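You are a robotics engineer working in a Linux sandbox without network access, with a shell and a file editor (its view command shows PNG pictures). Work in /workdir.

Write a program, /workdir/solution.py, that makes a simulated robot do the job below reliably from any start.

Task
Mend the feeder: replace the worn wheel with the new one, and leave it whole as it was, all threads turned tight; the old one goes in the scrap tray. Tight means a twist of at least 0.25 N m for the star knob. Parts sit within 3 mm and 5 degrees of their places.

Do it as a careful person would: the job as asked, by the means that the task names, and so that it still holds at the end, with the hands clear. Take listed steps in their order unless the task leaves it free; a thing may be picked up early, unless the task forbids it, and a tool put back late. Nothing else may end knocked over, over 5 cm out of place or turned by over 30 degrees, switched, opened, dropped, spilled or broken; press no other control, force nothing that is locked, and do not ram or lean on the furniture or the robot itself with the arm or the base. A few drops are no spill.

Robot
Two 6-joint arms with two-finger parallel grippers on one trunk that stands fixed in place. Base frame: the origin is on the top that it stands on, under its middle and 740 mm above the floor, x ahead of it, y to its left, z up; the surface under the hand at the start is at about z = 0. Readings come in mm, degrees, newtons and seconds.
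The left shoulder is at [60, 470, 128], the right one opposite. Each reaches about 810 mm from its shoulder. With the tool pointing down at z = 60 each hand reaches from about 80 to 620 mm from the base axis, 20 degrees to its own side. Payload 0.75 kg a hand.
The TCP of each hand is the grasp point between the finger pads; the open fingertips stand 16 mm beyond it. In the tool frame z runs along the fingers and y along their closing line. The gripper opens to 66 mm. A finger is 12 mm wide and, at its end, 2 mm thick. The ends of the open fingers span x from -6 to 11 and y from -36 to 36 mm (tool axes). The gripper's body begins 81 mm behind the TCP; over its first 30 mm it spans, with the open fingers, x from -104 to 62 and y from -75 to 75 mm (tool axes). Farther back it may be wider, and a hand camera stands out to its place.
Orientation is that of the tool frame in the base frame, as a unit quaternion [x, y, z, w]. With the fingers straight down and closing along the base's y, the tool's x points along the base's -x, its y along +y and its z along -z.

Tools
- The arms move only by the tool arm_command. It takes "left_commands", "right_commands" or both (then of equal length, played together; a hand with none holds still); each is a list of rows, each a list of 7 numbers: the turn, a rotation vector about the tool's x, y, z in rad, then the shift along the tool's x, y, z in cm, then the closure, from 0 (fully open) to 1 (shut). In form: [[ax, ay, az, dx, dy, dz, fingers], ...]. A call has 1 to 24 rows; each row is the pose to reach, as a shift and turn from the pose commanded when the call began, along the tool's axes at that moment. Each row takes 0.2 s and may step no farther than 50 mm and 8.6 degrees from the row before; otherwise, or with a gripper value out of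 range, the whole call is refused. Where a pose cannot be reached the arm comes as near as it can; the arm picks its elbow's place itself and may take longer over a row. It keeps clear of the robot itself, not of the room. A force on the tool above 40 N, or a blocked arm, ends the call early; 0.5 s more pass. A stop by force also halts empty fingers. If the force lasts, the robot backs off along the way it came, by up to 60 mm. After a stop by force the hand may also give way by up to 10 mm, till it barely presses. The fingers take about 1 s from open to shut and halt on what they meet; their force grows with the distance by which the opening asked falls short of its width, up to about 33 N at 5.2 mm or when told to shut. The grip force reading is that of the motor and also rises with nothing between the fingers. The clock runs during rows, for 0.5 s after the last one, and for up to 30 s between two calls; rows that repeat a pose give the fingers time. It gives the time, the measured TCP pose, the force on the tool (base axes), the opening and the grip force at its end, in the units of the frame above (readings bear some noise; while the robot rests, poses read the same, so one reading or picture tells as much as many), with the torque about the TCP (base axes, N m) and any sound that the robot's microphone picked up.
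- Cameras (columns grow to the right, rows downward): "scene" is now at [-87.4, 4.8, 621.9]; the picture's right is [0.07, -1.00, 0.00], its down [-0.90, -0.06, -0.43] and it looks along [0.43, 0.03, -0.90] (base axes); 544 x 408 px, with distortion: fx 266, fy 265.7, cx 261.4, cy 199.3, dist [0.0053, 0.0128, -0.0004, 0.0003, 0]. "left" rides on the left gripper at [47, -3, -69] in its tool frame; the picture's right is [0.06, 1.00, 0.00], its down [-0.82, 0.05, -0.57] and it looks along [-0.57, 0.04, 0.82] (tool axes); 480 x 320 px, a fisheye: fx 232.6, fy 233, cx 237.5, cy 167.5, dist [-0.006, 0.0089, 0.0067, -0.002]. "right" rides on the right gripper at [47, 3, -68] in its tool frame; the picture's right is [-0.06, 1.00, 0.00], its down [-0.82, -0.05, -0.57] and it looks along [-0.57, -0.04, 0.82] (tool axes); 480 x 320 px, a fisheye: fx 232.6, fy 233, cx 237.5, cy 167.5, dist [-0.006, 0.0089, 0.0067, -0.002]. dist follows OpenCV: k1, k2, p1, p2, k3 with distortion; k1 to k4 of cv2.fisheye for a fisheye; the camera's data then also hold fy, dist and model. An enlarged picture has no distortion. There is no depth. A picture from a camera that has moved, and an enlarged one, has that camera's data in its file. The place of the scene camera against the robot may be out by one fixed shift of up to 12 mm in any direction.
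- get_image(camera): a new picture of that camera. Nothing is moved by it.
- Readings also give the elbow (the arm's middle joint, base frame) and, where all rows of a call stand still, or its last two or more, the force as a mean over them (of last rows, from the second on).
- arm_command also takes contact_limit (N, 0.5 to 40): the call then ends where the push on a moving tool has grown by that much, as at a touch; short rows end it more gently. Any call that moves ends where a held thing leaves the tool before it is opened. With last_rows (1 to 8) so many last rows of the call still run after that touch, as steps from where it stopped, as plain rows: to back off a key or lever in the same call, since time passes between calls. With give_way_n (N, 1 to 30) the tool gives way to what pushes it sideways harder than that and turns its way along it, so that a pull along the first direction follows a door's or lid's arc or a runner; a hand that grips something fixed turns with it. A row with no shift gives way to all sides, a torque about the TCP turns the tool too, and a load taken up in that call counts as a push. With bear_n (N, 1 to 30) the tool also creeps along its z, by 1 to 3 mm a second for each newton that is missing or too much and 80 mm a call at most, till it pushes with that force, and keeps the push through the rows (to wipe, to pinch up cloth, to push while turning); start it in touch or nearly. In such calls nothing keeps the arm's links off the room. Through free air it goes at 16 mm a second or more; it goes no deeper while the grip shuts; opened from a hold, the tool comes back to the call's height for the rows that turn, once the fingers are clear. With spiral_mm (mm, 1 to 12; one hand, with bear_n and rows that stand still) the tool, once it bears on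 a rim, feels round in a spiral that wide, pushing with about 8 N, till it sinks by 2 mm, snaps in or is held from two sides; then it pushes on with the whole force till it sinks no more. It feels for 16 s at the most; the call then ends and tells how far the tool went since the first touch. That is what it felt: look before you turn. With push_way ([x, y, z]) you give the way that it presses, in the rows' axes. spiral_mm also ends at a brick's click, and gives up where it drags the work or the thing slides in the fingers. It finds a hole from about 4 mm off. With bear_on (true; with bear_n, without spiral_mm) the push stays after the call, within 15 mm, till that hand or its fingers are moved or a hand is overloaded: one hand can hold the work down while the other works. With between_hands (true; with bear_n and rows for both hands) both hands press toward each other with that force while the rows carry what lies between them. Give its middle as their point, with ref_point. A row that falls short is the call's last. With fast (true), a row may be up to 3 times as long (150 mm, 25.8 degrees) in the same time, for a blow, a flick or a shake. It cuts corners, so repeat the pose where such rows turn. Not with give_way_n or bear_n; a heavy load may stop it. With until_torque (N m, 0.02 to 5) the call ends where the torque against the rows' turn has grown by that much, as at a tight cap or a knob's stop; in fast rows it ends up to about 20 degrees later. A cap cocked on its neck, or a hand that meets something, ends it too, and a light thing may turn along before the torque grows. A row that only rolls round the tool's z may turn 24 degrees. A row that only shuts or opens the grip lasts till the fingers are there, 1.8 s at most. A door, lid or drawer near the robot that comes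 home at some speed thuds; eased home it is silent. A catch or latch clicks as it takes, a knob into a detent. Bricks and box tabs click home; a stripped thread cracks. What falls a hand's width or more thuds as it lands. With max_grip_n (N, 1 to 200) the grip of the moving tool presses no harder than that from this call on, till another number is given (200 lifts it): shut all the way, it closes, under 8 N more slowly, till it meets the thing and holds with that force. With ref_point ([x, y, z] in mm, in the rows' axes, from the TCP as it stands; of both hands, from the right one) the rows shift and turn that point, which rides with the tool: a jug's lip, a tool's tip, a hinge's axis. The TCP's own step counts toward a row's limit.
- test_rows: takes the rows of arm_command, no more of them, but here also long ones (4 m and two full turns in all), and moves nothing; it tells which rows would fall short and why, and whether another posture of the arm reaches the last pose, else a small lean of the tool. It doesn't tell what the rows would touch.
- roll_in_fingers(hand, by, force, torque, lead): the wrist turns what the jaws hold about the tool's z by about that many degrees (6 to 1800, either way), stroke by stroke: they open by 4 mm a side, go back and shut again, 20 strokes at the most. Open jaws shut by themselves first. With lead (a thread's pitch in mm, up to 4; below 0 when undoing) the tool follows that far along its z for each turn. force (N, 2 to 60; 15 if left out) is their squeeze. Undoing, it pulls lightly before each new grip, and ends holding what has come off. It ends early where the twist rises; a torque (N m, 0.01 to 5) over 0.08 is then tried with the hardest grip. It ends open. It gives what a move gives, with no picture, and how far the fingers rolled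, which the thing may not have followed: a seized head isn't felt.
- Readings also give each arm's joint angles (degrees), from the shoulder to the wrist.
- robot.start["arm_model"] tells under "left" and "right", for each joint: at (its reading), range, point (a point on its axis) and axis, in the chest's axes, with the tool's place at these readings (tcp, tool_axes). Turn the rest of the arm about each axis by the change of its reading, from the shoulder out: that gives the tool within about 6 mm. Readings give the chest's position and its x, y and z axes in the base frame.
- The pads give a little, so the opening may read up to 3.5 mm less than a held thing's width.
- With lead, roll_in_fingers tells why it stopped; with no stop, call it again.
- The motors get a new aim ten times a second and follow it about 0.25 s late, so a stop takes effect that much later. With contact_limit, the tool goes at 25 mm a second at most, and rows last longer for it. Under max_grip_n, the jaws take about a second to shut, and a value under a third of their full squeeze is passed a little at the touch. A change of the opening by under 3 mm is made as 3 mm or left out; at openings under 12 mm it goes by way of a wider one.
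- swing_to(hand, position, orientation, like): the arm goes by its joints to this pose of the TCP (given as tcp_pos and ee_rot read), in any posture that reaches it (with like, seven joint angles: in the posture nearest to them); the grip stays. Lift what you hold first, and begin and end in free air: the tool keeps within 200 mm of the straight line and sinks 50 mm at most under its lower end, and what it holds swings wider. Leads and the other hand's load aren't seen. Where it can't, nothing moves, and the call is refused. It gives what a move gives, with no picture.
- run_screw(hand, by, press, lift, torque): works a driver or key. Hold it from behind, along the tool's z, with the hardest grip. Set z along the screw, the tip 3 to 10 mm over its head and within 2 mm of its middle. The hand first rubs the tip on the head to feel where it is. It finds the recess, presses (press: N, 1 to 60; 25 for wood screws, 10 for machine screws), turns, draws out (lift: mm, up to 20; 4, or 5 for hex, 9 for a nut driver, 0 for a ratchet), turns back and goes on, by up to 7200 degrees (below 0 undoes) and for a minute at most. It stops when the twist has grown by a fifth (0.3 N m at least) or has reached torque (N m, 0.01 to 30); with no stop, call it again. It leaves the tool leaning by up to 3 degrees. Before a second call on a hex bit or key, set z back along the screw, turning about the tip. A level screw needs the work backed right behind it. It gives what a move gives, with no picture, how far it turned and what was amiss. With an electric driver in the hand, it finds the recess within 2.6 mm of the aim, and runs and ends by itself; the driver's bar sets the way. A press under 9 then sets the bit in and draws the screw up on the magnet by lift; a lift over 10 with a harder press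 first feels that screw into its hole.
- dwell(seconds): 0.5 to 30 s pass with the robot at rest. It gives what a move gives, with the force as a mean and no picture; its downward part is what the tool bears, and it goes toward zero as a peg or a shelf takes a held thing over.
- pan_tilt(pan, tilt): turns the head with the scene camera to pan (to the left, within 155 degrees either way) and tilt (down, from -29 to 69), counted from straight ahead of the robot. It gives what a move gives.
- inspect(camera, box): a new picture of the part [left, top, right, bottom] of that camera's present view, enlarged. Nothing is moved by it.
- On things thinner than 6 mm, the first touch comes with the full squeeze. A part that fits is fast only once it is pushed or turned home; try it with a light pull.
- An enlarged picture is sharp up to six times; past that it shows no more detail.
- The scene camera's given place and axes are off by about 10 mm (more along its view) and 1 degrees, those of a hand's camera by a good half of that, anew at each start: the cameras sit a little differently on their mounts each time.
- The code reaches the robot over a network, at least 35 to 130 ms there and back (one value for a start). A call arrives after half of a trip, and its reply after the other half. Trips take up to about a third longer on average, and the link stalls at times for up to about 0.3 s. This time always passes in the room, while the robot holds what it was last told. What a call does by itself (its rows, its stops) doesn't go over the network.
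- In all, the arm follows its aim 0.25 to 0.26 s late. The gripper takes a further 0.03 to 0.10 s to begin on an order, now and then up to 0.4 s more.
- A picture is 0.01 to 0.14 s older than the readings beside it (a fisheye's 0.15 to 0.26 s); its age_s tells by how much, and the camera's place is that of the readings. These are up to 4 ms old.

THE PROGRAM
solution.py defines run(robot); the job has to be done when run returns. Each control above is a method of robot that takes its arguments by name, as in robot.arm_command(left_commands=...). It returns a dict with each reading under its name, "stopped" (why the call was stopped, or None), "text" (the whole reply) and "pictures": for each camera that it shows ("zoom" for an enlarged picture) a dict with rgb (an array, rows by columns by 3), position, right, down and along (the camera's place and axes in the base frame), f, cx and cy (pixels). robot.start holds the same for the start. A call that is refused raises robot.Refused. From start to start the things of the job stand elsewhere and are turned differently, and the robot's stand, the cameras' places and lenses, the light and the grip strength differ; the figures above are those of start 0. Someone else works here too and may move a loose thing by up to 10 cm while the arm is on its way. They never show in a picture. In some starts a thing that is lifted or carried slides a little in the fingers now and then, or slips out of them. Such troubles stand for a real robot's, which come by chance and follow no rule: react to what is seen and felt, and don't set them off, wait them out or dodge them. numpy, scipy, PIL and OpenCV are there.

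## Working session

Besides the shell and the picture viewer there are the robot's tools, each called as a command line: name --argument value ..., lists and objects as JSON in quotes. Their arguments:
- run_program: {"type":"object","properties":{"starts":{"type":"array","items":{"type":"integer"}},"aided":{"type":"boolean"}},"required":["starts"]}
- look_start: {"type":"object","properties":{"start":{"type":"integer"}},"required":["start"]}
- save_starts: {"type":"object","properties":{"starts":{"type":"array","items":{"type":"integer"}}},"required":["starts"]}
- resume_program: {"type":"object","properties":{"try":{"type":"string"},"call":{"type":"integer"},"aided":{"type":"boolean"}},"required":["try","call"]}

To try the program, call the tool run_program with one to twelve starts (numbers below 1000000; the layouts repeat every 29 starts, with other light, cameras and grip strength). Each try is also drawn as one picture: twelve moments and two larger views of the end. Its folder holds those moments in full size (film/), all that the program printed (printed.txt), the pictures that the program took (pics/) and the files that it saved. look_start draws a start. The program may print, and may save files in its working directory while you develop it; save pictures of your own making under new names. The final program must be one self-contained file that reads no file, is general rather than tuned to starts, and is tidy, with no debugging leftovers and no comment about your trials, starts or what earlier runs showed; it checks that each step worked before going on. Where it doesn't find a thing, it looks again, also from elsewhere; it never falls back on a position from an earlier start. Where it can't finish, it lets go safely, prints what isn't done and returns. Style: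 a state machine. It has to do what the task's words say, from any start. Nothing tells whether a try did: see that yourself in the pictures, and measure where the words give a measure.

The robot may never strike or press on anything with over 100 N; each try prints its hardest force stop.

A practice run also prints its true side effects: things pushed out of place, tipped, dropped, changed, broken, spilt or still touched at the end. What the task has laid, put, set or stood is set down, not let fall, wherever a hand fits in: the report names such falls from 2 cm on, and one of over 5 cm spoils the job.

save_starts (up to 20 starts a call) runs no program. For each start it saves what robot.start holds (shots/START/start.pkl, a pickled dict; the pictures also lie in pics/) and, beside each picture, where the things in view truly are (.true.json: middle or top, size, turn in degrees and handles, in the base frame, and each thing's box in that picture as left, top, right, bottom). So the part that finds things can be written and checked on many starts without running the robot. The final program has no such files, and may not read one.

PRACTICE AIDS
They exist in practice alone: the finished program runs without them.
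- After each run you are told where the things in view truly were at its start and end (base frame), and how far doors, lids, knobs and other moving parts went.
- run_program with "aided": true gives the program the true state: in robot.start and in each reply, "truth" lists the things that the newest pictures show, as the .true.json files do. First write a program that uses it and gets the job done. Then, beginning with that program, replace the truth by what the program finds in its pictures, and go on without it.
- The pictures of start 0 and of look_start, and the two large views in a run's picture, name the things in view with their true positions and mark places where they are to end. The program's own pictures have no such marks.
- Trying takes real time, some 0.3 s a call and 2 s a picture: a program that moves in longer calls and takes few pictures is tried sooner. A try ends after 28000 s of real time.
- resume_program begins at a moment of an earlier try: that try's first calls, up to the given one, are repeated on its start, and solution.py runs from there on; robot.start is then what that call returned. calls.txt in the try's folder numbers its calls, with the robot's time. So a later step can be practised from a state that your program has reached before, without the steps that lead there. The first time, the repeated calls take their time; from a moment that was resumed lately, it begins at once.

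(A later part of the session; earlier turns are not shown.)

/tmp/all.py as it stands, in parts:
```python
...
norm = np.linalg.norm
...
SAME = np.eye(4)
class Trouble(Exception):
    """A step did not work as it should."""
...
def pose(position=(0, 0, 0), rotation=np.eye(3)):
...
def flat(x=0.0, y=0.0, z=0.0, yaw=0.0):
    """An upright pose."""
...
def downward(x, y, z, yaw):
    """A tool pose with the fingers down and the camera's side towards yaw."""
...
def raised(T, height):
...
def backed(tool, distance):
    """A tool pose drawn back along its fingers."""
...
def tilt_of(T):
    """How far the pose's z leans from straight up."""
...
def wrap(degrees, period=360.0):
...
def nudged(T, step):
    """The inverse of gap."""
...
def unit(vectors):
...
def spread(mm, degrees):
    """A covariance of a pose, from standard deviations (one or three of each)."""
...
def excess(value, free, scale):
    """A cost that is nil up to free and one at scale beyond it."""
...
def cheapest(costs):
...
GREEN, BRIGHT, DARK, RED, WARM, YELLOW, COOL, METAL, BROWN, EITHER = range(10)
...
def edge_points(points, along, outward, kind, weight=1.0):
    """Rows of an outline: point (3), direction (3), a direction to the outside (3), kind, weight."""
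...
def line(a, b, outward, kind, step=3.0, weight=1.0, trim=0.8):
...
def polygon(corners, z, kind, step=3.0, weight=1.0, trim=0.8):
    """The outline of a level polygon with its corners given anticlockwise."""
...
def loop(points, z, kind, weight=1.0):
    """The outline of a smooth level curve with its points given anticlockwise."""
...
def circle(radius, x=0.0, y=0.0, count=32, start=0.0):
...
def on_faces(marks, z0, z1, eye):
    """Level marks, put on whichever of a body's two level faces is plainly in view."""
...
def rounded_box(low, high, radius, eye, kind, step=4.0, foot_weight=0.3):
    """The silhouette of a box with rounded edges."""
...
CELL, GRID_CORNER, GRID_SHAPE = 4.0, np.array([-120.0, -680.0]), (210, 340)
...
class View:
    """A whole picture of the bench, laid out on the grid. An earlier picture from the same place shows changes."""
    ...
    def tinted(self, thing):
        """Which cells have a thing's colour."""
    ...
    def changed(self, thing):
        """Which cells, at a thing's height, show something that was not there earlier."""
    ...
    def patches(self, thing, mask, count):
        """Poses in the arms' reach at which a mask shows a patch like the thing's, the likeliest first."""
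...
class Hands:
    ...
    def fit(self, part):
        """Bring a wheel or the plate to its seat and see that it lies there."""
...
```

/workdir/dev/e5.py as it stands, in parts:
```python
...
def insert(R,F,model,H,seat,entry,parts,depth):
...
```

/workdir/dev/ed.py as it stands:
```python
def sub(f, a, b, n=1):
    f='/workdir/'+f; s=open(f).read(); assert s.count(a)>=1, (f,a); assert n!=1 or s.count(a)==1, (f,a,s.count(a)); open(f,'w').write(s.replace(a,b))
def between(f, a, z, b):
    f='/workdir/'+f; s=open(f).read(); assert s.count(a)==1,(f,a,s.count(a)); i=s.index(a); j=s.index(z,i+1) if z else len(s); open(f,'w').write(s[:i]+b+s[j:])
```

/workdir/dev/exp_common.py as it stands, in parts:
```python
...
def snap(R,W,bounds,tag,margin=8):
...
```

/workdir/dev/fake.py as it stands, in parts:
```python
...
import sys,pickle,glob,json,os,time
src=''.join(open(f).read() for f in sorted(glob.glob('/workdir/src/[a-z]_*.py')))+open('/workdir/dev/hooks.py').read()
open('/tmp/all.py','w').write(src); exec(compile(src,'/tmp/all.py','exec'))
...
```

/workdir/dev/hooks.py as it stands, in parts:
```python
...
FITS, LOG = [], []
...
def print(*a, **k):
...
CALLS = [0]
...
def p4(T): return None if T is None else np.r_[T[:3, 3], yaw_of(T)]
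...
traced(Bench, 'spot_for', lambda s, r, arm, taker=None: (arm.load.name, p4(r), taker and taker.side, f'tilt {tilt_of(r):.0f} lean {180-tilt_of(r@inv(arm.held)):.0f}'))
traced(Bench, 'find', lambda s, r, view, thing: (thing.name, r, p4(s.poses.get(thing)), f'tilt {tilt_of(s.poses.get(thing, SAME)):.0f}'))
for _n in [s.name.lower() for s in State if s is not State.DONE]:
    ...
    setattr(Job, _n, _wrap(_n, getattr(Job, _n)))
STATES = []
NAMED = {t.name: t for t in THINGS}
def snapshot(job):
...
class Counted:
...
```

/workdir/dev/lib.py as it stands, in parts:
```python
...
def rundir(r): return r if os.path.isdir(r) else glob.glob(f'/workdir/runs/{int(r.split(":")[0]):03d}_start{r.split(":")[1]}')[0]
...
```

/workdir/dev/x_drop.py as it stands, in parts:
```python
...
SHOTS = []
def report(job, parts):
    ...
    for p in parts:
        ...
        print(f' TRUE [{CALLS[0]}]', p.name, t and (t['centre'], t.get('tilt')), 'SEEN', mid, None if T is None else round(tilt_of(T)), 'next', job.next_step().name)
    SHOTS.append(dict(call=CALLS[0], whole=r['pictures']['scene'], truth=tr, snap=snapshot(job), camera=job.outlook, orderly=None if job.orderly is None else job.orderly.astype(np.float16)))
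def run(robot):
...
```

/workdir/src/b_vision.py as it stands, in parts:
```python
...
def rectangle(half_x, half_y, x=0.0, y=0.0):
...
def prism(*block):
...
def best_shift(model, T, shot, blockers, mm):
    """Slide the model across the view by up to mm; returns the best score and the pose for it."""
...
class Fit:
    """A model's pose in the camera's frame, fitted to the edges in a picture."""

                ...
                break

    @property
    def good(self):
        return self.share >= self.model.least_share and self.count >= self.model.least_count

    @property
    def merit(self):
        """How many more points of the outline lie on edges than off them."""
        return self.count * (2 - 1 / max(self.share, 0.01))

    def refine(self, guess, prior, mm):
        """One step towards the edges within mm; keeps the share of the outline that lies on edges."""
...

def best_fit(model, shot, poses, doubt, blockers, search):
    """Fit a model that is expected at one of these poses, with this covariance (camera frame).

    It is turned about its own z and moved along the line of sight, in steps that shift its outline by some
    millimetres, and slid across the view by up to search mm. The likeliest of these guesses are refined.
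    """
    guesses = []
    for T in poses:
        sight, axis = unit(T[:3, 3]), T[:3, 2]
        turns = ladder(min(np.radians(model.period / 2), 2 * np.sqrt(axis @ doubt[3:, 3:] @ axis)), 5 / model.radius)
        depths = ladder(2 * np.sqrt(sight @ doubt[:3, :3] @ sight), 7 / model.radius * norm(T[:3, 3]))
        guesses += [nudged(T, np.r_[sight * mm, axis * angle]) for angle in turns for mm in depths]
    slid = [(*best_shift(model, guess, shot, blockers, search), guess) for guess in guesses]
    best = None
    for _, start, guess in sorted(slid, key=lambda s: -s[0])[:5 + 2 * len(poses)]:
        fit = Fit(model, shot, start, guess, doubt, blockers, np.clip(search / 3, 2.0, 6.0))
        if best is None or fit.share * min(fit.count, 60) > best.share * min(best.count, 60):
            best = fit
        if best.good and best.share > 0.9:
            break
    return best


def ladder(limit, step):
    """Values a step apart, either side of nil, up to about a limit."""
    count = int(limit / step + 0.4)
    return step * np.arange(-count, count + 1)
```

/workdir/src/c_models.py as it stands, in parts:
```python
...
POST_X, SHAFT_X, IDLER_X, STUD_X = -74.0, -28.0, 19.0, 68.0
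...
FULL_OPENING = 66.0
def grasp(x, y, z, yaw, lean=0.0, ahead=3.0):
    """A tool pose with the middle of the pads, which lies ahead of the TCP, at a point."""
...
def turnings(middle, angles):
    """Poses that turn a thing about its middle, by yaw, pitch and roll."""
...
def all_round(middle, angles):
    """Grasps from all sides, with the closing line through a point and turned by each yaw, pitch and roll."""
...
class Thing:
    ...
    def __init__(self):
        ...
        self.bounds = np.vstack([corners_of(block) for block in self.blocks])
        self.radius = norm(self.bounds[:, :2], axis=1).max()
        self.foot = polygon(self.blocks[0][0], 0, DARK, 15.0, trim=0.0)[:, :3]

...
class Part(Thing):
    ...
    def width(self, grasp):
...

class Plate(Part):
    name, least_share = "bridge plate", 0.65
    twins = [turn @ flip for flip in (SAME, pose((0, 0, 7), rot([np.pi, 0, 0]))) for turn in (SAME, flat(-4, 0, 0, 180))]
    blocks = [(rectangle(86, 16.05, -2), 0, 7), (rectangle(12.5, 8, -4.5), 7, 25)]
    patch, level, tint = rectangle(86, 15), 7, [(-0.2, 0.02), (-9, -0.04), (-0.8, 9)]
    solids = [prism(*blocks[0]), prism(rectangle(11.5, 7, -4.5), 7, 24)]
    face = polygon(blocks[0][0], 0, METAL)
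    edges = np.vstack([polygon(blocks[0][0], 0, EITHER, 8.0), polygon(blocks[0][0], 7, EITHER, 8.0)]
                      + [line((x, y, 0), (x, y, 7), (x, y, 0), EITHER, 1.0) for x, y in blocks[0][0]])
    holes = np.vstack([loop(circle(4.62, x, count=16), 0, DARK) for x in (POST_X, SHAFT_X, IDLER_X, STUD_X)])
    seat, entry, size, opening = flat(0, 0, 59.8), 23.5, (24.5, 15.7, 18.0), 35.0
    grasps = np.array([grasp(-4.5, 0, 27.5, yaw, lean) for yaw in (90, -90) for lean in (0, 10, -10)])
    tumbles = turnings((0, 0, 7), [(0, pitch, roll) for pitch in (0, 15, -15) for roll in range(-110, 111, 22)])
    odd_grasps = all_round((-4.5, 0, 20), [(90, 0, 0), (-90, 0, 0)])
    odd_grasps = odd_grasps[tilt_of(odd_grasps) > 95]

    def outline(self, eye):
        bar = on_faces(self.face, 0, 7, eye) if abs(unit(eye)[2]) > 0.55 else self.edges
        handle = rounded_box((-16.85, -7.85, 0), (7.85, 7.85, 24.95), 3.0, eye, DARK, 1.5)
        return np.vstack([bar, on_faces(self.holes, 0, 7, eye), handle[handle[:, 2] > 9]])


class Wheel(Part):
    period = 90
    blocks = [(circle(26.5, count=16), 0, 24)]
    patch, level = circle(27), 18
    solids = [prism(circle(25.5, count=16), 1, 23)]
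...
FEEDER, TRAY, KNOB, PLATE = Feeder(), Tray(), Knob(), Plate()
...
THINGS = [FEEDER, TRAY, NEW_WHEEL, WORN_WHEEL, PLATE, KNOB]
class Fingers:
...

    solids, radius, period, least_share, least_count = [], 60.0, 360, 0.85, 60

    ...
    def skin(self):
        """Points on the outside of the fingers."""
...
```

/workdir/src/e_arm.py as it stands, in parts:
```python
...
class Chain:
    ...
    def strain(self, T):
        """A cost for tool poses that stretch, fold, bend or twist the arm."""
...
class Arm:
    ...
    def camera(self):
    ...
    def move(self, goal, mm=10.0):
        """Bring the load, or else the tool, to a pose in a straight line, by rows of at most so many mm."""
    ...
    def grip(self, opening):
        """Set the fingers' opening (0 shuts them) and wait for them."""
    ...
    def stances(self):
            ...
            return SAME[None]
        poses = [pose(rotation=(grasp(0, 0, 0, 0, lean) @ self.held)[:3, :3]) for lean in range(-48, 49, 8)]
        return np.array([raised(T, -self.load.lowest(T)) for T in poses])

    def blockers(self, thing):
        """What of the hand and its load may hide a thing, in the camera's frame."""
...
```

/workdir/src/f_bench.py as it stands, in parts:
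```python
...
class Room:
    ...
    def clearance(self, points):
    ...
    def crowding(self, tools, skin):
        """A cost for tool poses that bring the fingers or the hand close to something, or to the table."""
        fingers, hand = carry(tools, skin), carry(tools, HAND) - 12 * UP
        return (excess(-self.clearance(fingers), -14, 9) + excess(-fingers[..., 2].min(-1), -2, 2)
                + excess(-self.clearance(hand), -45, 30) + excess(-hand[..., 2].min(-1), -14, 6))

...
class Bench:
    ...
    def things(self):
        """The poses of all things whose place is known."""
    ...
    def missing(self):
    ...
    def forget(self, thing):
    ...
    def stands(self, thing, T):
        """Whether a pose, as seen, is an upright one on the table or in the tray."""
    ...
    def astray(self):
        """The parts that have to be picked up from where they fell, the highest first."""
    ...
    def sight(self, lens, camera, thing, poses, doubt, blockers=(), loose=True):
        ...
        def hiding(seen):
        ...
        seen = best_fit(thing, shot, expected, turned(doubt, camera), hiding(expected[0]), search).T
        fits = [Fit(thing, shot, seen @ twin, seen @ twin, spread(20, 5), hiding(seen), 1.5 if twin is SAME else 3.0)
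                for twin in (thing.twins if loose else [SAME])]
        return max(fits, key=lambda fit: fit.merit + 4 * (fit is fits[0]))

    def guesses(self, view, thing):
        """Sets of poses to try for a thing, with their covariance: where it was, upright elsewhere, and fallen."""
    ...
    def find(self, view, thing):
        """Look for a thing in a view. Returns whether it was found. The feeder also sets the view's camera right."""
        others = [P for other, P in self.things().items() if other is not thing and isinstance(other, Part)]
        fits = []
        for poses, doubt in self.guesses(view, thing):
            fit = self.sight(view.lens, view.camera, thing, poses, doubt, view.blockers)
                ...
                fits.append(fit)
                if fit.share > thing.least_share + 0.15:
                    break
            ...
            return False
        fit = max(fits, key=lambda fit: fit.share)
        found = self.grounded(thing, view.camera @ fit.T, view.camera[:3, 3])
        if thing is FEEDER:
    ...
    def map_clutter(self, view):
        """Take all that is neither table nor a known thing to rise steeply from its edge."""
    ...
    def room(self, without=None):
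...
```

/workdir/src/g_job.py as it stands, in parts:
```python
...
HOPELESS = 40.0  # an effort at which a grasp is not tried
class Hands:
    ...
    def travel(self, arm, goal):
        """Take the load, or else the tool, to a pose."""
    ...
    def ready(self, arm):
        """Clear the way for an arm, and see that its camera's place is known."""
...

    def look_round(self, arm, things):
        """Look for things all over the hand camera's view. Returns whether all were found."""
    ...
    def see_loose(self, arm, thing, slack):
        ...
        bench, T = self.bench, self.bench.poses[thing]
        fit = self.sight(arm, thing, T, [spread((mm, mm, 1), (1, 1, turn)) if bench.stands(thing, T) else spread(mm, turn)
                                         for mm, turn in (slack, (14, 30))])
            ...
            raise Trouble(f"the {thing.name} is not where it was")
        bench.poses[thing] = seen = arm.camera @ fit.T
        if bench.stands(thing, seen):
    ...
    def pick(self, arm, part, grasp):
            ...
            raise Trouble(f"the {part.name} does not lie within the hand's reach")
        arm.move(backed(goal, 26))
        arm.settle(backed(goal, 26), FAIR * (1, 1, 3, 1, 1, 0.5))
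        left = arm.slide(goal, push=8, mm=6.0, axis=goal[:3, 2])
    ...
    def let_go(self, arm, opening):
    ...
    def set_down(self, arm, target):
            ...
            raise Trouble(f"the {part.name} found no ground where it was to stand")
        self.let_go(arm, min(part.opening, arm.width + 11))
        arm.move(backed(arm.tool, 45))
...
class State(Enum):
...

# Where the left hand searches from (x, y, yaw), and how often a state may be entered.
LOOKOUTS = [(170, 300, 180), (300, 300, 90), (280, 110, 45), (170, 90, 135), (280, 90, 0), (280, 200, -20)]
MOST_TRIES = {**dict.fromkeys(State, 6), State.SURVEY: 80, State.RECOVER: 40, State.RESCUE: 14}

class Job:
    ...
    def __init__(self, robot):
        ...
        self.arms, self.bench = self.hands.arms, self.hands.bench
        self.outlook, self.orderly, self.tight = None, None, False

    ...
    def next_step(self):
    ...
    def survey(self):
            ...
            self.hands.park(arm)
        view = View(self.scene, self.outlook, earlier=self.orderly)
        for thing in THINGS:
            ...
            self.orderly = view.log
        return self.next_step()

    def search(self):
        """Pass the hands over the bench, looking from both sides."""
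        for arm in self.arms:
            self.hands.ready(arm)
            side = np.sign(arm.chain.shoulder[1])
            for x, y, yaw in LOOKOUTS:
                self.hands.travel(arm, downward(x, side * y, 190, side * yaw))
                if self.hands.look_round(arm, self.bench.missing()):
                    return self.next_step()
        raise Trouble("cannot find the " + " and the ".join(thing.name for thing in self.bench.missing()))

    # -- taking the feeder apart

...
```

View /tmp/a.png

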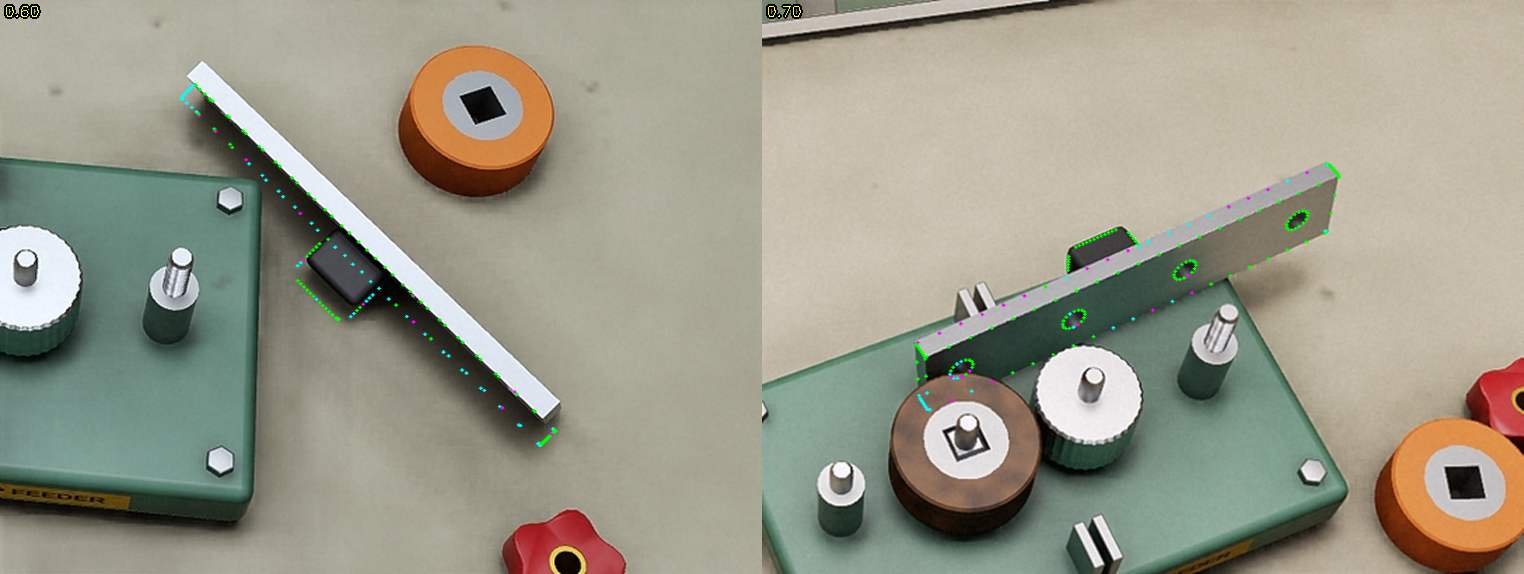

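```bash
cd /workdir; python3 - <<'EOF'
import sys; sys.path.insert(0,'dev')
from ed import *
between('src/c_models.py','    face = polygon(blocks[0][0], 0, METAL)','    seat, entry, size, opening = flat(0, 0, 59.8)','''    face = np.vstack([polygon(blocks[0][0], 0, METAL)]
                     + [loop(circle(4.62, x, count=16), 0, DARK) for x in (POST_X, SHAFT_X, IDLER_X, STUD_X)])
    shaded_face = edge_points(*np.hsplit(face[::2, :9], 3), EITHER)
    flanks = [np.vstack([line((-88, y, z), (84, y, z), (0, 0, z - 3), METAL, 5.0) for z in (0, 7)]
                        + [line((x, y, 0), (x, y, 7), (x, 0, 0), METAL, 0.8) for x in (-88, 84)]) for y in (-16, 16)]
''')
between('src/c_models.py','        bar = on_faces(self.face, 0, 7, eye) if','class Wheel','''        handle = rounded_box((-16.85, -7.85, 0), (7.85, 7.85, 24.95), 3.0, eye, DARK, 1.5)
        bar = ([on_faces(self.face, 0, 7, eye)] if abs(unit(eye)[2]) > 0.55
               else [on_faces(self.shaded_face, 0, 7, eye), self.flanks[int(eye[1] > 0)]])
        return np.vstack([*bar, handle[handle[:, 2] > 9]])


''')
EOF
python3 dev/edge.py | grep -v name; OMP_NUM_THREADS=1 C=3 timeout 560 python3 dev/fallen2.py 024:0.4 024:3.2;  cp /tmp/a.png /tmp/b.png; OMP_NUM_THREADS=1 S=400 C=3 timeout 500 python3 dev/fallen.py plate; python3 -c "
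import cv2,numpy as np;cv2.imwrite('/tmp/a.png',np.vstack([cv2.imread('/tmp/b.png'),cv2.imread('/tmp/a.png')]))"
```

```text
guess [ 188. -152.    0.] 42.00000000000001 true [ 195.85 -147.89   13.  ]
1 0 0.40/86 [ 6.71 -5.57  2.82  0.96 -1.5  -1.44] slide 0.5148743391036987
1 180 0.55/65 [ 0.37  0.6  -1.86  1.62  0.79 -1.5 ] slide 0.6806683540344238
-1 0 0.65/77 [-0.4   0.87 -0.16  1.04  1.35 -1.93] slide 0.7240394402062521
-1 180 0.41/87 [ 6.55 -5.45  2.81  0.95 -1.24 -1.54] slide 0.5254111886024475
guess [ 230.53 -111.85   40.  ] 114.00000000000001 true [ 243.15 -104.04   45.  ]
1 0 0.59/123 [-3.98  5.47 -0.21 -5.22 -3.5  -0.5 ] slide 0.741971744550392
1 180 0.81/95 [-6.37 -4.85 -5.46  0.56 -5.32  1.38] slide 0.7713770270347595
-1 0 0.83/98 [-6.88 -4.48 -4.81  1.24 -5.46  1.59] slide 0.7626863121986389
-1 180 0.69/143 [-1.7   0.01  0.62  0.45 -0.21  2.18] slide 0.8166483044624329
024:3.2 bridge plate True 1:0.16/36 1:0.19/38 1:0.00/0 1:0.19/37 1:0.40/86 1:0.21/27 33:0.81/96 tilt 107 true 102 off [-5. -5. -8.] 13.6s
024:0.4 bridge plate True 1:0.32/68 1:0.50/105 1:0.34/67 1:0.00/0 1:0.37/68 1:0.39/61 33:0.83/98 tilt 109 true 114 off [-37.  19.  74.] 14.9s
2.2 bridge plate False 33@49 0.59/123 33@9 0.50/51 tilt 0 true 108 off [-298.  115.  -32.] 17.9s
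9.0 bridge plate True 1@0 0.65/17 33@49 0.97/226 tilt 14 true 14 off [-0. -0.  2.] 12.6s
1.1 bridge plate True 1@0 0.37/65 33@9 0.78/92 tilt 107 true 114 off [-37.   0.  80.] 14.7s
3.0 bridge plate True 33@49 0.74/87 33@9 0.86/80 tilt 87 true 110 off [  0. -10. -20.] 19.0s
```

View /tmp/a.png

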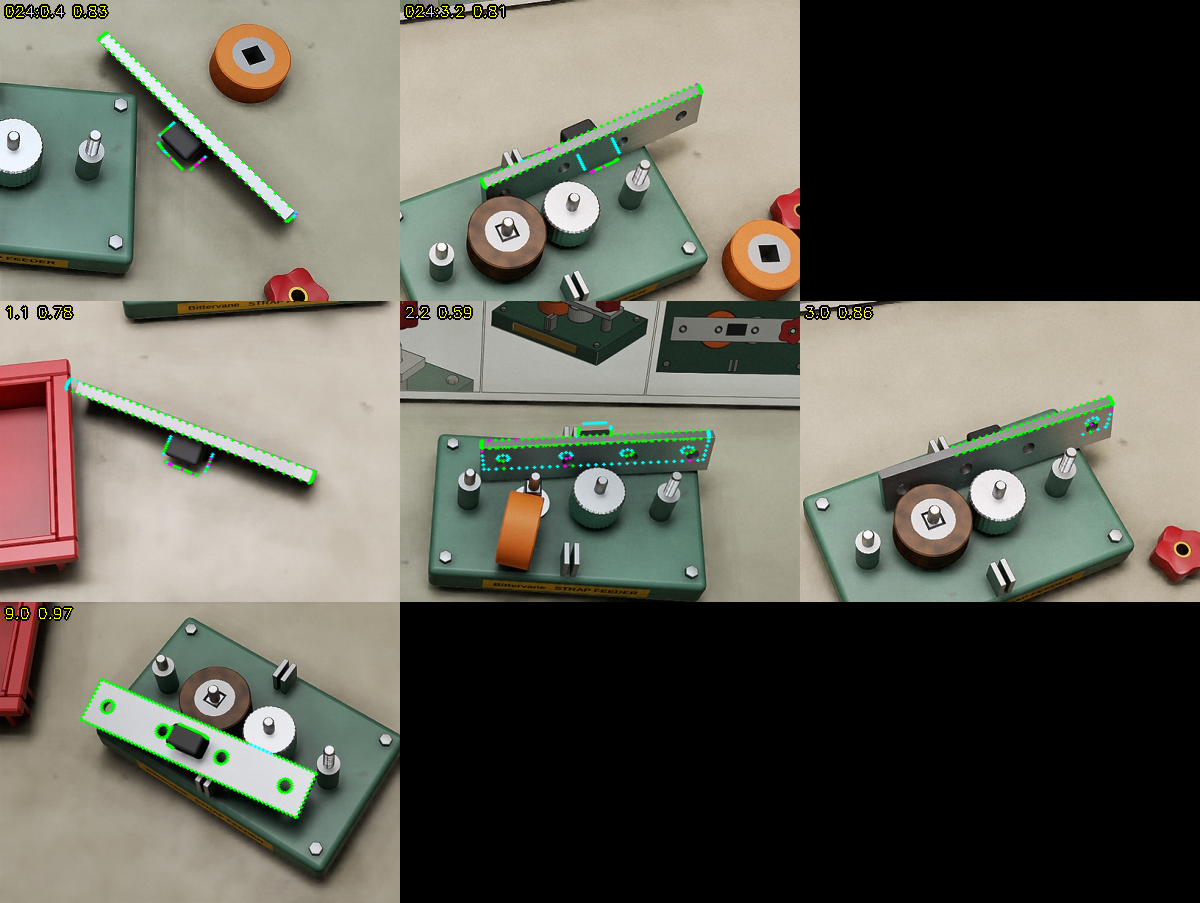

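```bash
cd /workdir; python3 - <<'EOF'
import sys; sys.path.insert(0,'dev')
from ed import *
between('src/c_models.py','class Plate(Part):','class Wheel(Part):','''class Plate(Part):
    name, least_share = "bridge plate", 0.65
    bar, handle = rectangle(86, 16.05, -2), ((-16.85, -7.85, 0), (7.85, 7.85, 25.95))
    blocks = [(bar, 0, 8), (rectangle(12.5, 8, -4.5), 8, 26)]
    twins = turnings((-2, 0, 4), [(yaw, 0, roll) for roll in (0, 180) for yaw in (0, 180)])
    patch, level, tint = rectangle(86, 15), 8, [(-0.2, 0.02), (-9, -0.04), (-0.8, 9)]
    solids = [prism(bar, 0, 8), prism(rectangle(11.5, 7, -4.5), 8, 25)]
    face = np.vstack([polygon(bar, 0, METAL)]
                     + [loop(circle(4.62, x, count=16), 0, DARK) for x in (POST_X, SHAFT_X, IDLER_X, STUD_X)])
    shaded_face = edge_points(*np.hsplit(face[::2, :9], 3), EITHER)
    flanks = [np.vstack([line((-88, y, z), (84, y, z), (0, 0, z - 4), METAL, 5.0) for z in (0, 8)]
                        + [line((x, y, 0), (x, y, 8), (x, 0, 0), METAL, 0.8) for x in (-88, 84)]) for y in (-16, 16)]
    seat, entry, size, opening = flat(0, 0, 58.8), 24.3, (24.5, 15.7, 18.0), 35.0
    grasps = np.array([grasp(-4.5, 0, 28.5, yaw, lean) for yaw in (90, -90) for lean in (0, 10, -10)])
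    tumbles = turnings((0, 0, 8), [(0, pitch, roll) for pitch in (0, 15, -15) for roll in range(-110, 111, 22)])
    odd_grasps = all_round((-4.5, 0, 21), [(90, 0, 0), (-90, 0, 0)])
    odd_grasps = odd_grasps[tilt_of(odd_grasps) > 95]

    def outline(self, eye):
        handle = rounded_box(*self.handle, 3.0, eye, DARK, 1.5)
        bar = ([on_faces(self.face, 0, 8, eye)] if abs(unit(eye)[2]) > 0.55
               else [on_faces(self.shaded_face, 0, 8, eye), self.flanks[int(eye[1] > 0)]])
        return np.vstack([*bar, handle[handle[:, 2] > 10]])


''')
sub('src/c_models.py','''        self.radius = norm(self.bounds[:, :2], axis=1).max()
''','''        self.radii = np.array([norm(np.cross(axis, self.bounds), axis=1).max() for axis in np.eye(3)])
        self.radius = self.radii[2]
''')
sub('src/c_models.py','solids, radius, period, least_share, least_count = [], 60.0, 360, 0.85, 60','solids, radii, period, least_share, least_count = [], [60.0] * 3, 360, 0.85, 60')
between('src/b_vision.py','    @property\n    def merit','    def refine','''    @property
    def sure(self):
        return self.good and self.share > self.model.least_share + 0.15

    @property
    def merit(self):
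        """The points of the outline that lie on edges, less most of those that do not."""
        return self.count * (1.7 - 0.7 / max(self.share, 0.01))

''')
between('src/b_vision.py','def best_fit','def ladder','''def best_fit(model, shot, poses, doubt, blockers, search):
    """Fit a model that is expected at one of these poses, with this covariance (camera frame).

    It is turned about one of its axes and moved along the line of sight, in steps that shift its outline by some
    millimetres, and slid across the view by up to search mm. The likeliest of these guesses are refined. While the
    best fit is unsure, the same is done about its next axis.
    """
    fits = []
    for k in (2, 0, 1):
        guesses = []
        for T in poses:
            sight, axis = unit(T[:3, 3]), T[:3, k]
            swing = min(np.radians(model.period / 2), 2 * np.sqrt(axis @ doubt[3:, 3:] @ axis))
            depths = ladder(2 * np.sqrt(sight @ doubt[:3, :3] @ sight), 7 / model.radii[2] * norm(T[:3, 3]))
            guesses += [nudged(T, np.r_[sight * mm, axis * angle])
                        for angle in ladder(swing, 5 / model.radii[k]) for mm in depths]
        slid = [(*best_shift(model, guess, shot, blockers, search), guess) for guess in guesses]
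        for _, start, guess in sorted(slid, key=lambda s: -s[0])[:5 + 2 * len(poses)]:
            fits.append(Fit(model, shot, start, guess, doubt, blockers, np.clip(search / 3, 2.0, 6.0)))
            best = max(fits, key=lambda fit: fit.merit)
            if best.good and best.share > 0.9:
                return best
        if best.sure:
            break
        poses = [best.T]
    return best


''')
sub('src/f_bench.py','''        fits = [Fit(thing, shot, seen @ twin, seen @ twin, spread(20, 5), hiding(seen), 1.5 if twin is SAME else 3.0)
                for twin in (thing.twins if loose else [SAME])]
''','''        fits = [Fit(thing, shot, seen @ twin, seen @ twin, spread(20, 5), hiding(seen), 3.0 if n else 1.5)
                for n, twin in enumerate(thing.twins if loose else [SAME])]
''')
sub('src/f_bench.py','if fit.share > thing.least_share + 0.15:','if fit.sure:')
sub('src/f_bench.py','        fit = max(fits, key=lambda fit: fit.share)\n        found','        fit = max(fits, key=lambda fit: fit.merit)\n        found')
EOF
cat > dev/allplates.sh <<'EOF'
export OMP_NUM_THREADS=1 S=400 C=3; cd /workdir
timeout 280 python3 dev/fallen2.py ${1:-024:0.4 024:3.2 022:2.3};  cp /tmp/a.png /tmp/b.png; timeout 280 python3 dev/fallen.py 1.1 2.2 3.0; python3 -c "
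import cv2,numpy as np;cv2.imwrite('/tmp/a.png',np.vstack([cv2.imread('/tmp/b.png'),cv2.imread('/tmp/a.png')]))"
EOF
bash dev/allplates.sh
```

```text
022:2.3 bridge plate True 1:0.41/92 1:0.48/102 1:0.77/125 1:0.22/50 1:0.22/13 1:0.00/0 33:0.83/182 tilt 12 true 13 off [ 4.  2. -3.] 14.8s
024:0.4 bridge plate False 1:0.34/72 1:0.50/106 1:0.36/79 1:0.00/0 1:0.34/72 1:0.37/68 33:0.91/116 33:0.47/52 33:0.29/33 33:0.27/33 tilt 0 true 114 off [-198.  148.    0.] 55.5s
024:3.2 bridge plate True 1:0.18/41 1:0.22/52 1:0.00/0 1:0.24/54 1:0.41/88 1:0.18/23 33:0.74/157 33:0.79/49 33:0.52/50 33:0.38/89 33:0.00/0 tilt 102 true 102 off [-7.  6.  6.] 57.4s
2.2 bridge plate False 33@51 0.60/128 33@11 0.92/45 tilt 0 true 108 off [-298.  115.  -31.] 19.4s
1.1 bridge plate True 1@0 0.40/70 33@11 0.74/153 tilt 91 true 114 off [-11.   3.  10.] 15.9s
3.0 bridge plate False 33@51 0.60/129 33@11 0.69/34 tilt 0 true 110 off [-232.   89.  -30.] 21.8s
```

View /tmp/a.png

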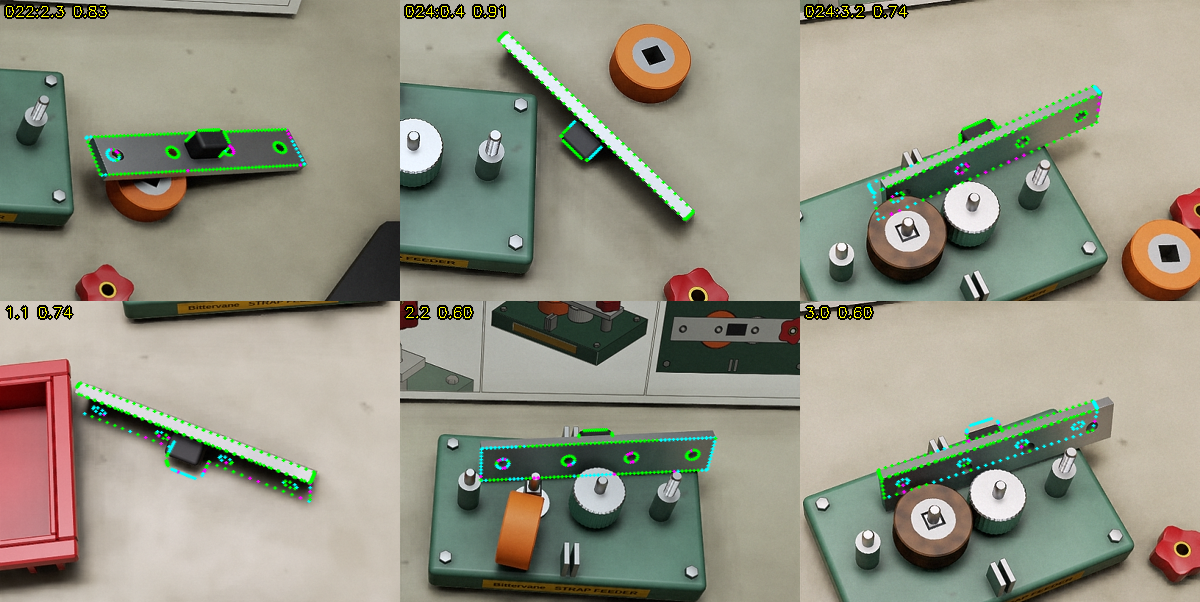

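```bash
cd /workdir; sed -n 1,25p dev/exp_common.py | cut -c1-200; ls runs/024_start0 runs/014* runs/015*; ls shots | tr '\n' ' '; grep -n "TRUE\|DROP" runs/021_start{1,2,3}/trace.txt | grep -i plate | cut -c1-150; cat runs/024_start0/calls.txt | sed -n '480,492p'
```

```text
import pickle, time
np.set_printoptions(precision=2, suppress=True, linewidth=220)
def deg6(v): return np.r_[v[:3],np.degrees(v[3:])]
FITS=[]
def keep(tag,*fits):
    FITS.append((tag,[dict(model=type(f.model).__name__,T=f.T,share=f.share,blockers=f.blockers,pics=[dict(rgb=s.raw,f=s.f,cx=s.centre[0],cy=s.centre[1]) for s in f.shots]) for f in fits]))
    pickle.dump(FITS,open('fits.pkl','wb'))
_si=Shot.__init__
def _init(self,p): _si(self,p); self.raw=p['rgb']
Shot.__init__=_init
def quat(T): return Rotation.from_matrix(T[:3,:3]).as_quat().tolist()
def swing(arm,T):
    aim=arm.aim_for(arm.joints_for(T),share=0)
    arm.note(arm.robot.swing_to(hand=arm.side,position=aim[:3,3].tolist(),orientation=quat(aim))); arm.aim=aim
def best(model,shots,T,doubt,blockers,search,turns=(0,),depths=(0,)):
    ray=unit(T[:3,3])
    c=[Fit(model,shots,nudged(T,np.r_[ray*d,0,0,0]),doubt,blockers,search,turns,reach=max(2,min(6,search/2))) for d in depths]
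    return max(c,key=lambda f:f.share)
def calibrate(arm):
    T=inv(arm.mount); fing=Fingers(arm.opening)
    shot=arm.lens.shoot(carry(T,[[0,-48,0],[0,48,0],[9,0,16],[-15,0,-10]]),12)
    f=best(fing,[shot],T,spread(6,0.6),[],14,depths=(-8,0,8))
    f=Fit(fing,[shot],nudged(T,np.r_[gap(T,f.T)[:3],0,0,0]),spread(6,0.6),reach=1.5)
    arm.mount=inv(f.T); print('mount',arm.mount[:3,3],f.share)
def see_feeder(arm,F,parts,first=False,held=[]):
runs/014_start0:
calls.txt
film
film.png
fits.pkl
log.pkl
pics
printed.txt
solution.py
state.pkl

runs/015_start0:
calls.txt
film
film.png
fits.pkl
log.pkl
pics
printed.txt
solution.py
states.pkl

runs/015_start1:
calls.txt
film
film.png
fits.pkl
log.pkl
pics
printed.txt
solution.py
states.pkl

runs/024_start0:
calls.txt
film
film.png
fits.pkl
log.pkl
pics
printed.txt
shots.pkl
solution.py
states.pkl
trace.txt
0 1 10 11 12 13 14 15 16 17 18 19 2 20 21 22 23 24 25 26 27 28 3 4 5 6 7 8 9 runs/021_start1/trace.txt:250:DROP bridge plate from [243. -78.  75.]
runs/021_start1/trace.txt:327:DROP bridge plate from [319. -27. 101.]
runs/021_start2/trace.txt:308:DROP bridge plate from [ 241. -262.   77.]
runs/021_start2/trace.txt:399:DROP bridge plate from [ 250. -269.  101.]
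runs/021_start2/trace.txt:465:DROP bridge plate from [ 248. -249.  101.]
runs/021_start2/trace.txt:526:DROP bridge plate from [253. -94. 101.]
runs/021_start2/trace.txt:587:DROP bridge plate from [253. -94. 101.]
runs/021_start3/trace.txt:249:DROP bridge plate from [178. -70.  99.]
480 499.0 s arm_command
481 499.1 s inspect
482 501.7 s arm_command
483 502.7 s arm_command
484 503.7 s arm_command
485 505.0 s arm_command
486 509.6 s arm_command
487 512.0 s arm_command
488 512.1 s get_image
489 512.1 s inspect
490 512.4 s inspect
491 512.6 s inspect
492 512.9 s inspect
```

```bash
cd /workdir; python3 - <<'EOF'
import sys; sys.path.insert(0,'dev')
from ed import *
between('src/f_bench.py','    def guesses(self, view, thing):','        others = [P for other, P in self.things()','''    def hunches(self, view, thing):
        """Where a view hints at a thing that may lie anyhow, on the table or on top of something."""
        eye, likely = view.camera[:3, 3], self.clutter < 120
        places = (view.patches(thing, view.changed(thing) & likely, 3)
                  or view.patches(thing, view.tinted(thing) & likely, 2))
        return [pose((eye - T[:3, 3]) * 22 / eye[2]) @ T for T in places]

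    def guesses(self, view, thing, hunches):
        """Sets of poses to try for a thing, with their covariance: where it was, upright elsewhere, and fallen."""
        last = self.poses.get(thing)
        if last is not None:
            yield [last], spread(10, (1, 1, 5) if self.stands(thing, last) else 6)
        for T in view.patches(thing, view.tinted(thing) & (self.clutter < 120), 6):
            yield ([T, T @ flat(yaw=180)] if thing is FEEDER else [T],
                   spread((10, 10, 12), (1, 1, 4 if thing.period >= 180 else 180)))
        for T in hunches if isinstance(thing, Part) else []:
            yield T @ thing.tumbles, spread((13, 13, 20), np.degrees(7 / thing.radius))

    def find(self, view, thing, hunches=()):
        """Look for a thing in a view. Returns whether it was found. The feeder also sets the view's camera right."""
''')
sub('src/f_bench.py','in self.guesses(view, thing):','in self.guesses(view, thing, hunches):')
sub('src/f_bench.py','''        return (excess(-self.clearance(fingers), -14, 9) + excess(-fingers[..., 2].min(-1), -2, 2)
                + excess(-self.clearance(hand), -45, 30) + excess(-hand[..., 2].min(-1), -14, 6))''','''        near = -self.clearance(hand)
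        return (excess(-self.clearance(fingers), -14, 9) + excess(-fingers[..., 2].min(-1), -2, 2)
                + excess(near, -45, 30) + excess(near, -12, 6) + excess(-hand[..., 2].min(-1), -14, 6))''')
between('src/g_job.py','    def look_round(self, arm, things):','    def see_feeder','''    def examine(self, thing, place):
        """Look for a thing from three sides of a place, and all over each view. Returns whether it was found."""
        bench, yaws = self.bench, np.arange(0, 360, 30)
        tools = np.array([backed(grasp(*place[:3, 3], yaw, -15), 140) for yaw in yaws])
        cost = np.array([arm.chain.strain(tools) + bench.room().crowding(tools, arm.skin()) for arm in self.arms])
        for _ in range(3):
            index, side = cheapest(cost)
            if cost[index, side] > HOPELESS:
                break
            arm = self.arms[index]
            self.ready(arm)
            arm.grip(FULL_OPENING)
            self.travel(arm, tools[side])
            view = View(arm.lens, arm.camera, arm.blockers(None))
            if bench.find(view, thing, [place] + bench.hunches(view, thing)[:1]):
                return True
            cost += 4 * (np.abs(wrap(yaws - yaws[side])) < 70)
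        return False

''')
between('src/g_job.py','        fit = self.sight(arm, thing, T, [spread((mm, mm, 1)','        bench.poses[thing] = seen','''        slacks = [spread((mm, mm, 1), (1, 1, turn)) if bench.stands(thing, T) else spread(mm, turn)
                  for mm, turn in (slack, (14, 30))]
        fit = self.sight(arm, thing, T, slacks)
        if fit is None:
            bench.forget(thing)
            raise Trouble(f"the {thing.name} is not where it was")
''')
sub('src/g_job.py','''        arm.move(backed(goal, 26))
''','''        arm.grip(max(part.opening, part.width(grasp) + 10))
        arm.move(backed(goal, 26))
''')
sub('src/g_job.py','self.let_go(arm, min(part.opening, arm.width + 11))','self.let_go(arm, arm.width + 11)')
between('src/g_job.py','# Where the left hand searches from','MOST_TRIES =','''# Where the hands search when nothing hints at a thing's place, and how often a state may be entered.
LOOKOUTS = [flat(x, y, 22) for y in (-110, 110, -310, 310) for x in (130, 330)]
''')
between('src/g_job.py','    def search(self):','    # -- taking the feeder apart','''    def search(self):
        """Look closely at the places that the scene camera hints at, then all over the bench."""
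        thing = self.bench.missing()[0]
        for place in self.bench.hunches(self.view, thing) + LOOKOUTS:
            if self.hands.examine(thing, place):
                return self.next_step()
        raise Trouble(f"the {thing.name} is nowhere to be seen")

''')
sub('src/g_job.py','self.outlook, self.orderly, self.tight = None, None, False','self.view, self.orderly, self.tight = None, None, False')
between('src/g_job.py','        view = View(self.scene, self.outlook','        return self.next_step()','''        self.view = View(self.scene, self.view and self.view.camera, earlier=self.orderly)
        for thing in THINGS:
            if thing not in self.bench.seated:
                self.bench.find(self.view, thing)
        self.bench.map_clutter(self.view)
        if self.next_step() not in (State.SEARCH, State.RESCUE):
            self.orderly = self.view.log
''')
sub('src/c_models.py','24.3, (24.5, 15.7, 18.0), 35.0','24.3, (24.5, 32.1, 8.0), 35.0')
sub('src/c_models.py','''    odd_grasps = odd_grasps[tilt_of(odd_grasps) > 95]

''','''    odd_grasps = np.concatenate([odd_grasps[tilt_of(odd_grasps) > 95], twins[2:] @ grasp(-2, 0, 15, 0)])

    def slant(self, T):
        return tilt_of(T) + 120 * np.abs(T[..., 2, 0])

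''')
between('src/e_arm.py','        poses = [pose(rotation=(grasp(0, 0, 0, 0, lean)','        return np.array([raised(T, -self.load','''        leans = [(0, pitch, 0) for pitch in range(-48, 49, 8)] + [(0, 0, roll) for roll in (-40, 40)]
        poses = downward(0, 0, 0, 0) @ turnings((0, 0, 0), leans) @ pose(rotation=self.held[:3, :3])
''')
sub('dev/hooks.py',"lambda s, r, view, thing: (thing.name","lambda s, r, view, thing, hunches=(): (thing.name")
sub('dev/hooks.py',"STATES = []","STATES = []\ntraced(Bench, 'hunches', lambda s, r, view, thing: (thing.name, *[p4(T).round() for T in r]))")
sub('dev/x_drop.py','camera=job.outlook','camera=job.view.camera')
EOF
cat > dev/x_res.py <<'EOF'

# ======== resume a drop experiment (practice only)
import base64, zlib
def run(robot):
    global T0; T0 = time.time()
    D = pickle.loads(zlib.decompress(base64.b64decode(BLOB))); start = dict(D['start'])
    for p in start['pictures'].values(): p['rgb'] = np.zeros(p['shape'], np.uint8)
    rb = Counted(robot); rb.start = start; CALLS[0] = D['call']
    job = Job(rb); bench = job.bench; snap = D['snap']
    for a, d in zip(job.arms, snap['arms']): a.__dict__.update(d); a.load = NAMED.get(d['load'])
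    bench.poses = {NAMED[k]: T for k, T in snap['poses'].items()}; bench.seated = {NAMED[k] for k in snap['seated']}
    bench.bare = np.unpackbits(snap['bare'])[:np.prod(GRID_SHAPE)].reshape(GRID_SHAPE) > 0; bench.clutter = snap['clutter'].astype(np.float32)
    job.orderly = np.log(cv2.GaussianBlur(cv2.imdecode(D['orderly'], 1)[..., ::-1].astype(np.float32), (0, 0), 0.7) + 8)
    parts = {a.load for a in job.arms if a.load}
    try:
        state, n = State.RECOVER, 0
        while state in (State.RECOVER, State.SURVEY, State.SEARCH, State.RESCUE) and n < 7:
            was = state; n += state in (State.SEARCH, State.RESCUE)
            try: state = getattr(job, state.name.lower())()
            except (Trouble, robot.Refused) as t:
                print(f'Could not {state.value}: {t}'); state = State.RECOVER; n += 7 * (was is State.SEARCH)
            if was in (State.SURVEY, State.SEARCH): report(job, {*parts, *bench.astray(), *bench.missing()} - {FEEDER, TRAY})
        print('ended in', state)
    except Exception: print(' ' + traceback.format_exc()); print(traceback.format_exc()[-150:])
    finally:
        pickle.dump(SHOTS, open('shots.pkl', 'wb')); open('trace.txt', 'w').write('\n'.join(_TR)); pickle.dump(FITS, open('fits.pkl', 'wb')); pickle.dump(LOG, open('log.pkl', 'wb')); pickle.dump(STATES, open('states.pkl', 'wb'))
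EOF
cat > dev/mkres.py <<'EOF'
exec(open('/workdir/dev/lib.py').read())
import base64,zlib,re
d=rundir(sys.argv[1]); call=int(sys.argv[2]); n=sys.argv[1].split(':')[1]
start=pickle.load(open(f'/workdir/shots/{n}/start.pkl','rb')); start.pop('truth',None)
for p in start['pictures'].values(): p['shape']=p.pop('rgb').shape
S=pickle.load(open(d+'/states.pkl','rb')); snap=[s for c,name,s in S if c==call and name=='recover'][0]
last=max(c for c,name,s in S if c<call and name=='survey')
pics=sorted(glob.glob(d+'/pics/*_scene.png'),key=lambda f:int(os.path.basename(f).split('_')[0]))
gets=[int(l.split()[0]) for l in open(d+'/calls.txt') if 'get_image' in l or 'pan_tilt' in l]
idx=[int(os.path.basename(f).split('_')[0]) for f in pics]; print(len(pics),idx[:30],gets[:30],last)
k=int(sys.argv[3]) if sys.argv[3:] else None
if k is None:
    allp=sorted(glob.glob(d+'/pics/*.png'),key=lambda f:int(os.path.basename(f).split('_')[0])); print([os.path.basename(f) for f in allp[:14]]); sys.exit()
blob=base64.b64encode(zlib.compress(pickle.dumps(dict(start=start,snap=snap,call=call,orderly=cv2.imencode('.jpg',cv2.imread(pics[k]),[1,97])[1])))).decode()
open('/tmp/blob.py','w').write(f'BLOB = "{blob}"\n'); os.system('cd /workdir; ./mk.sh dev/hooks.py dev/x_drop.py dev/x_res.py /tmp/blob.py'); print(len(blob))
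EOF
python3 dev/mkres.py 24:0 482; python3 dev/fake.py 1 7 2>&1 | tail -3
```

```text
26 [0, 12, 273, 322, 354, 366, 412, 418, 444, 450, 497, 503, 531, 547, 570, 586, 607, 623, 644, 661, 682, 698, 719, 734, 754, 770] [1, 10, 240, 286, 317, 329, 373, 379, 404, 410, 455, 461, 488, 503, 511, 525, 540, 546, 560, 575, 581, 595, 611, 617, 631, 646, 652, 666, 681, 687] 452
['000_scene.png', '000_left.png', '000_right.png', '012_scene.png', '013_zoom.png', '014_zoom.png', '015_zoom.png', '016_zoom.png', '017_zoom.png', '019_zoom.png', '023_zoom.png', '026_zoom.png', '027_zoom.png', '035_zoom.png']
  File 
calls 21 real 0s cpu 1s
RESULT 7 rows 46 mast 185 qmin [ -3. -33.  27.  -0.  94.  -3.] qmax [ 67.  34. 120.   0. 120.  66.]
```

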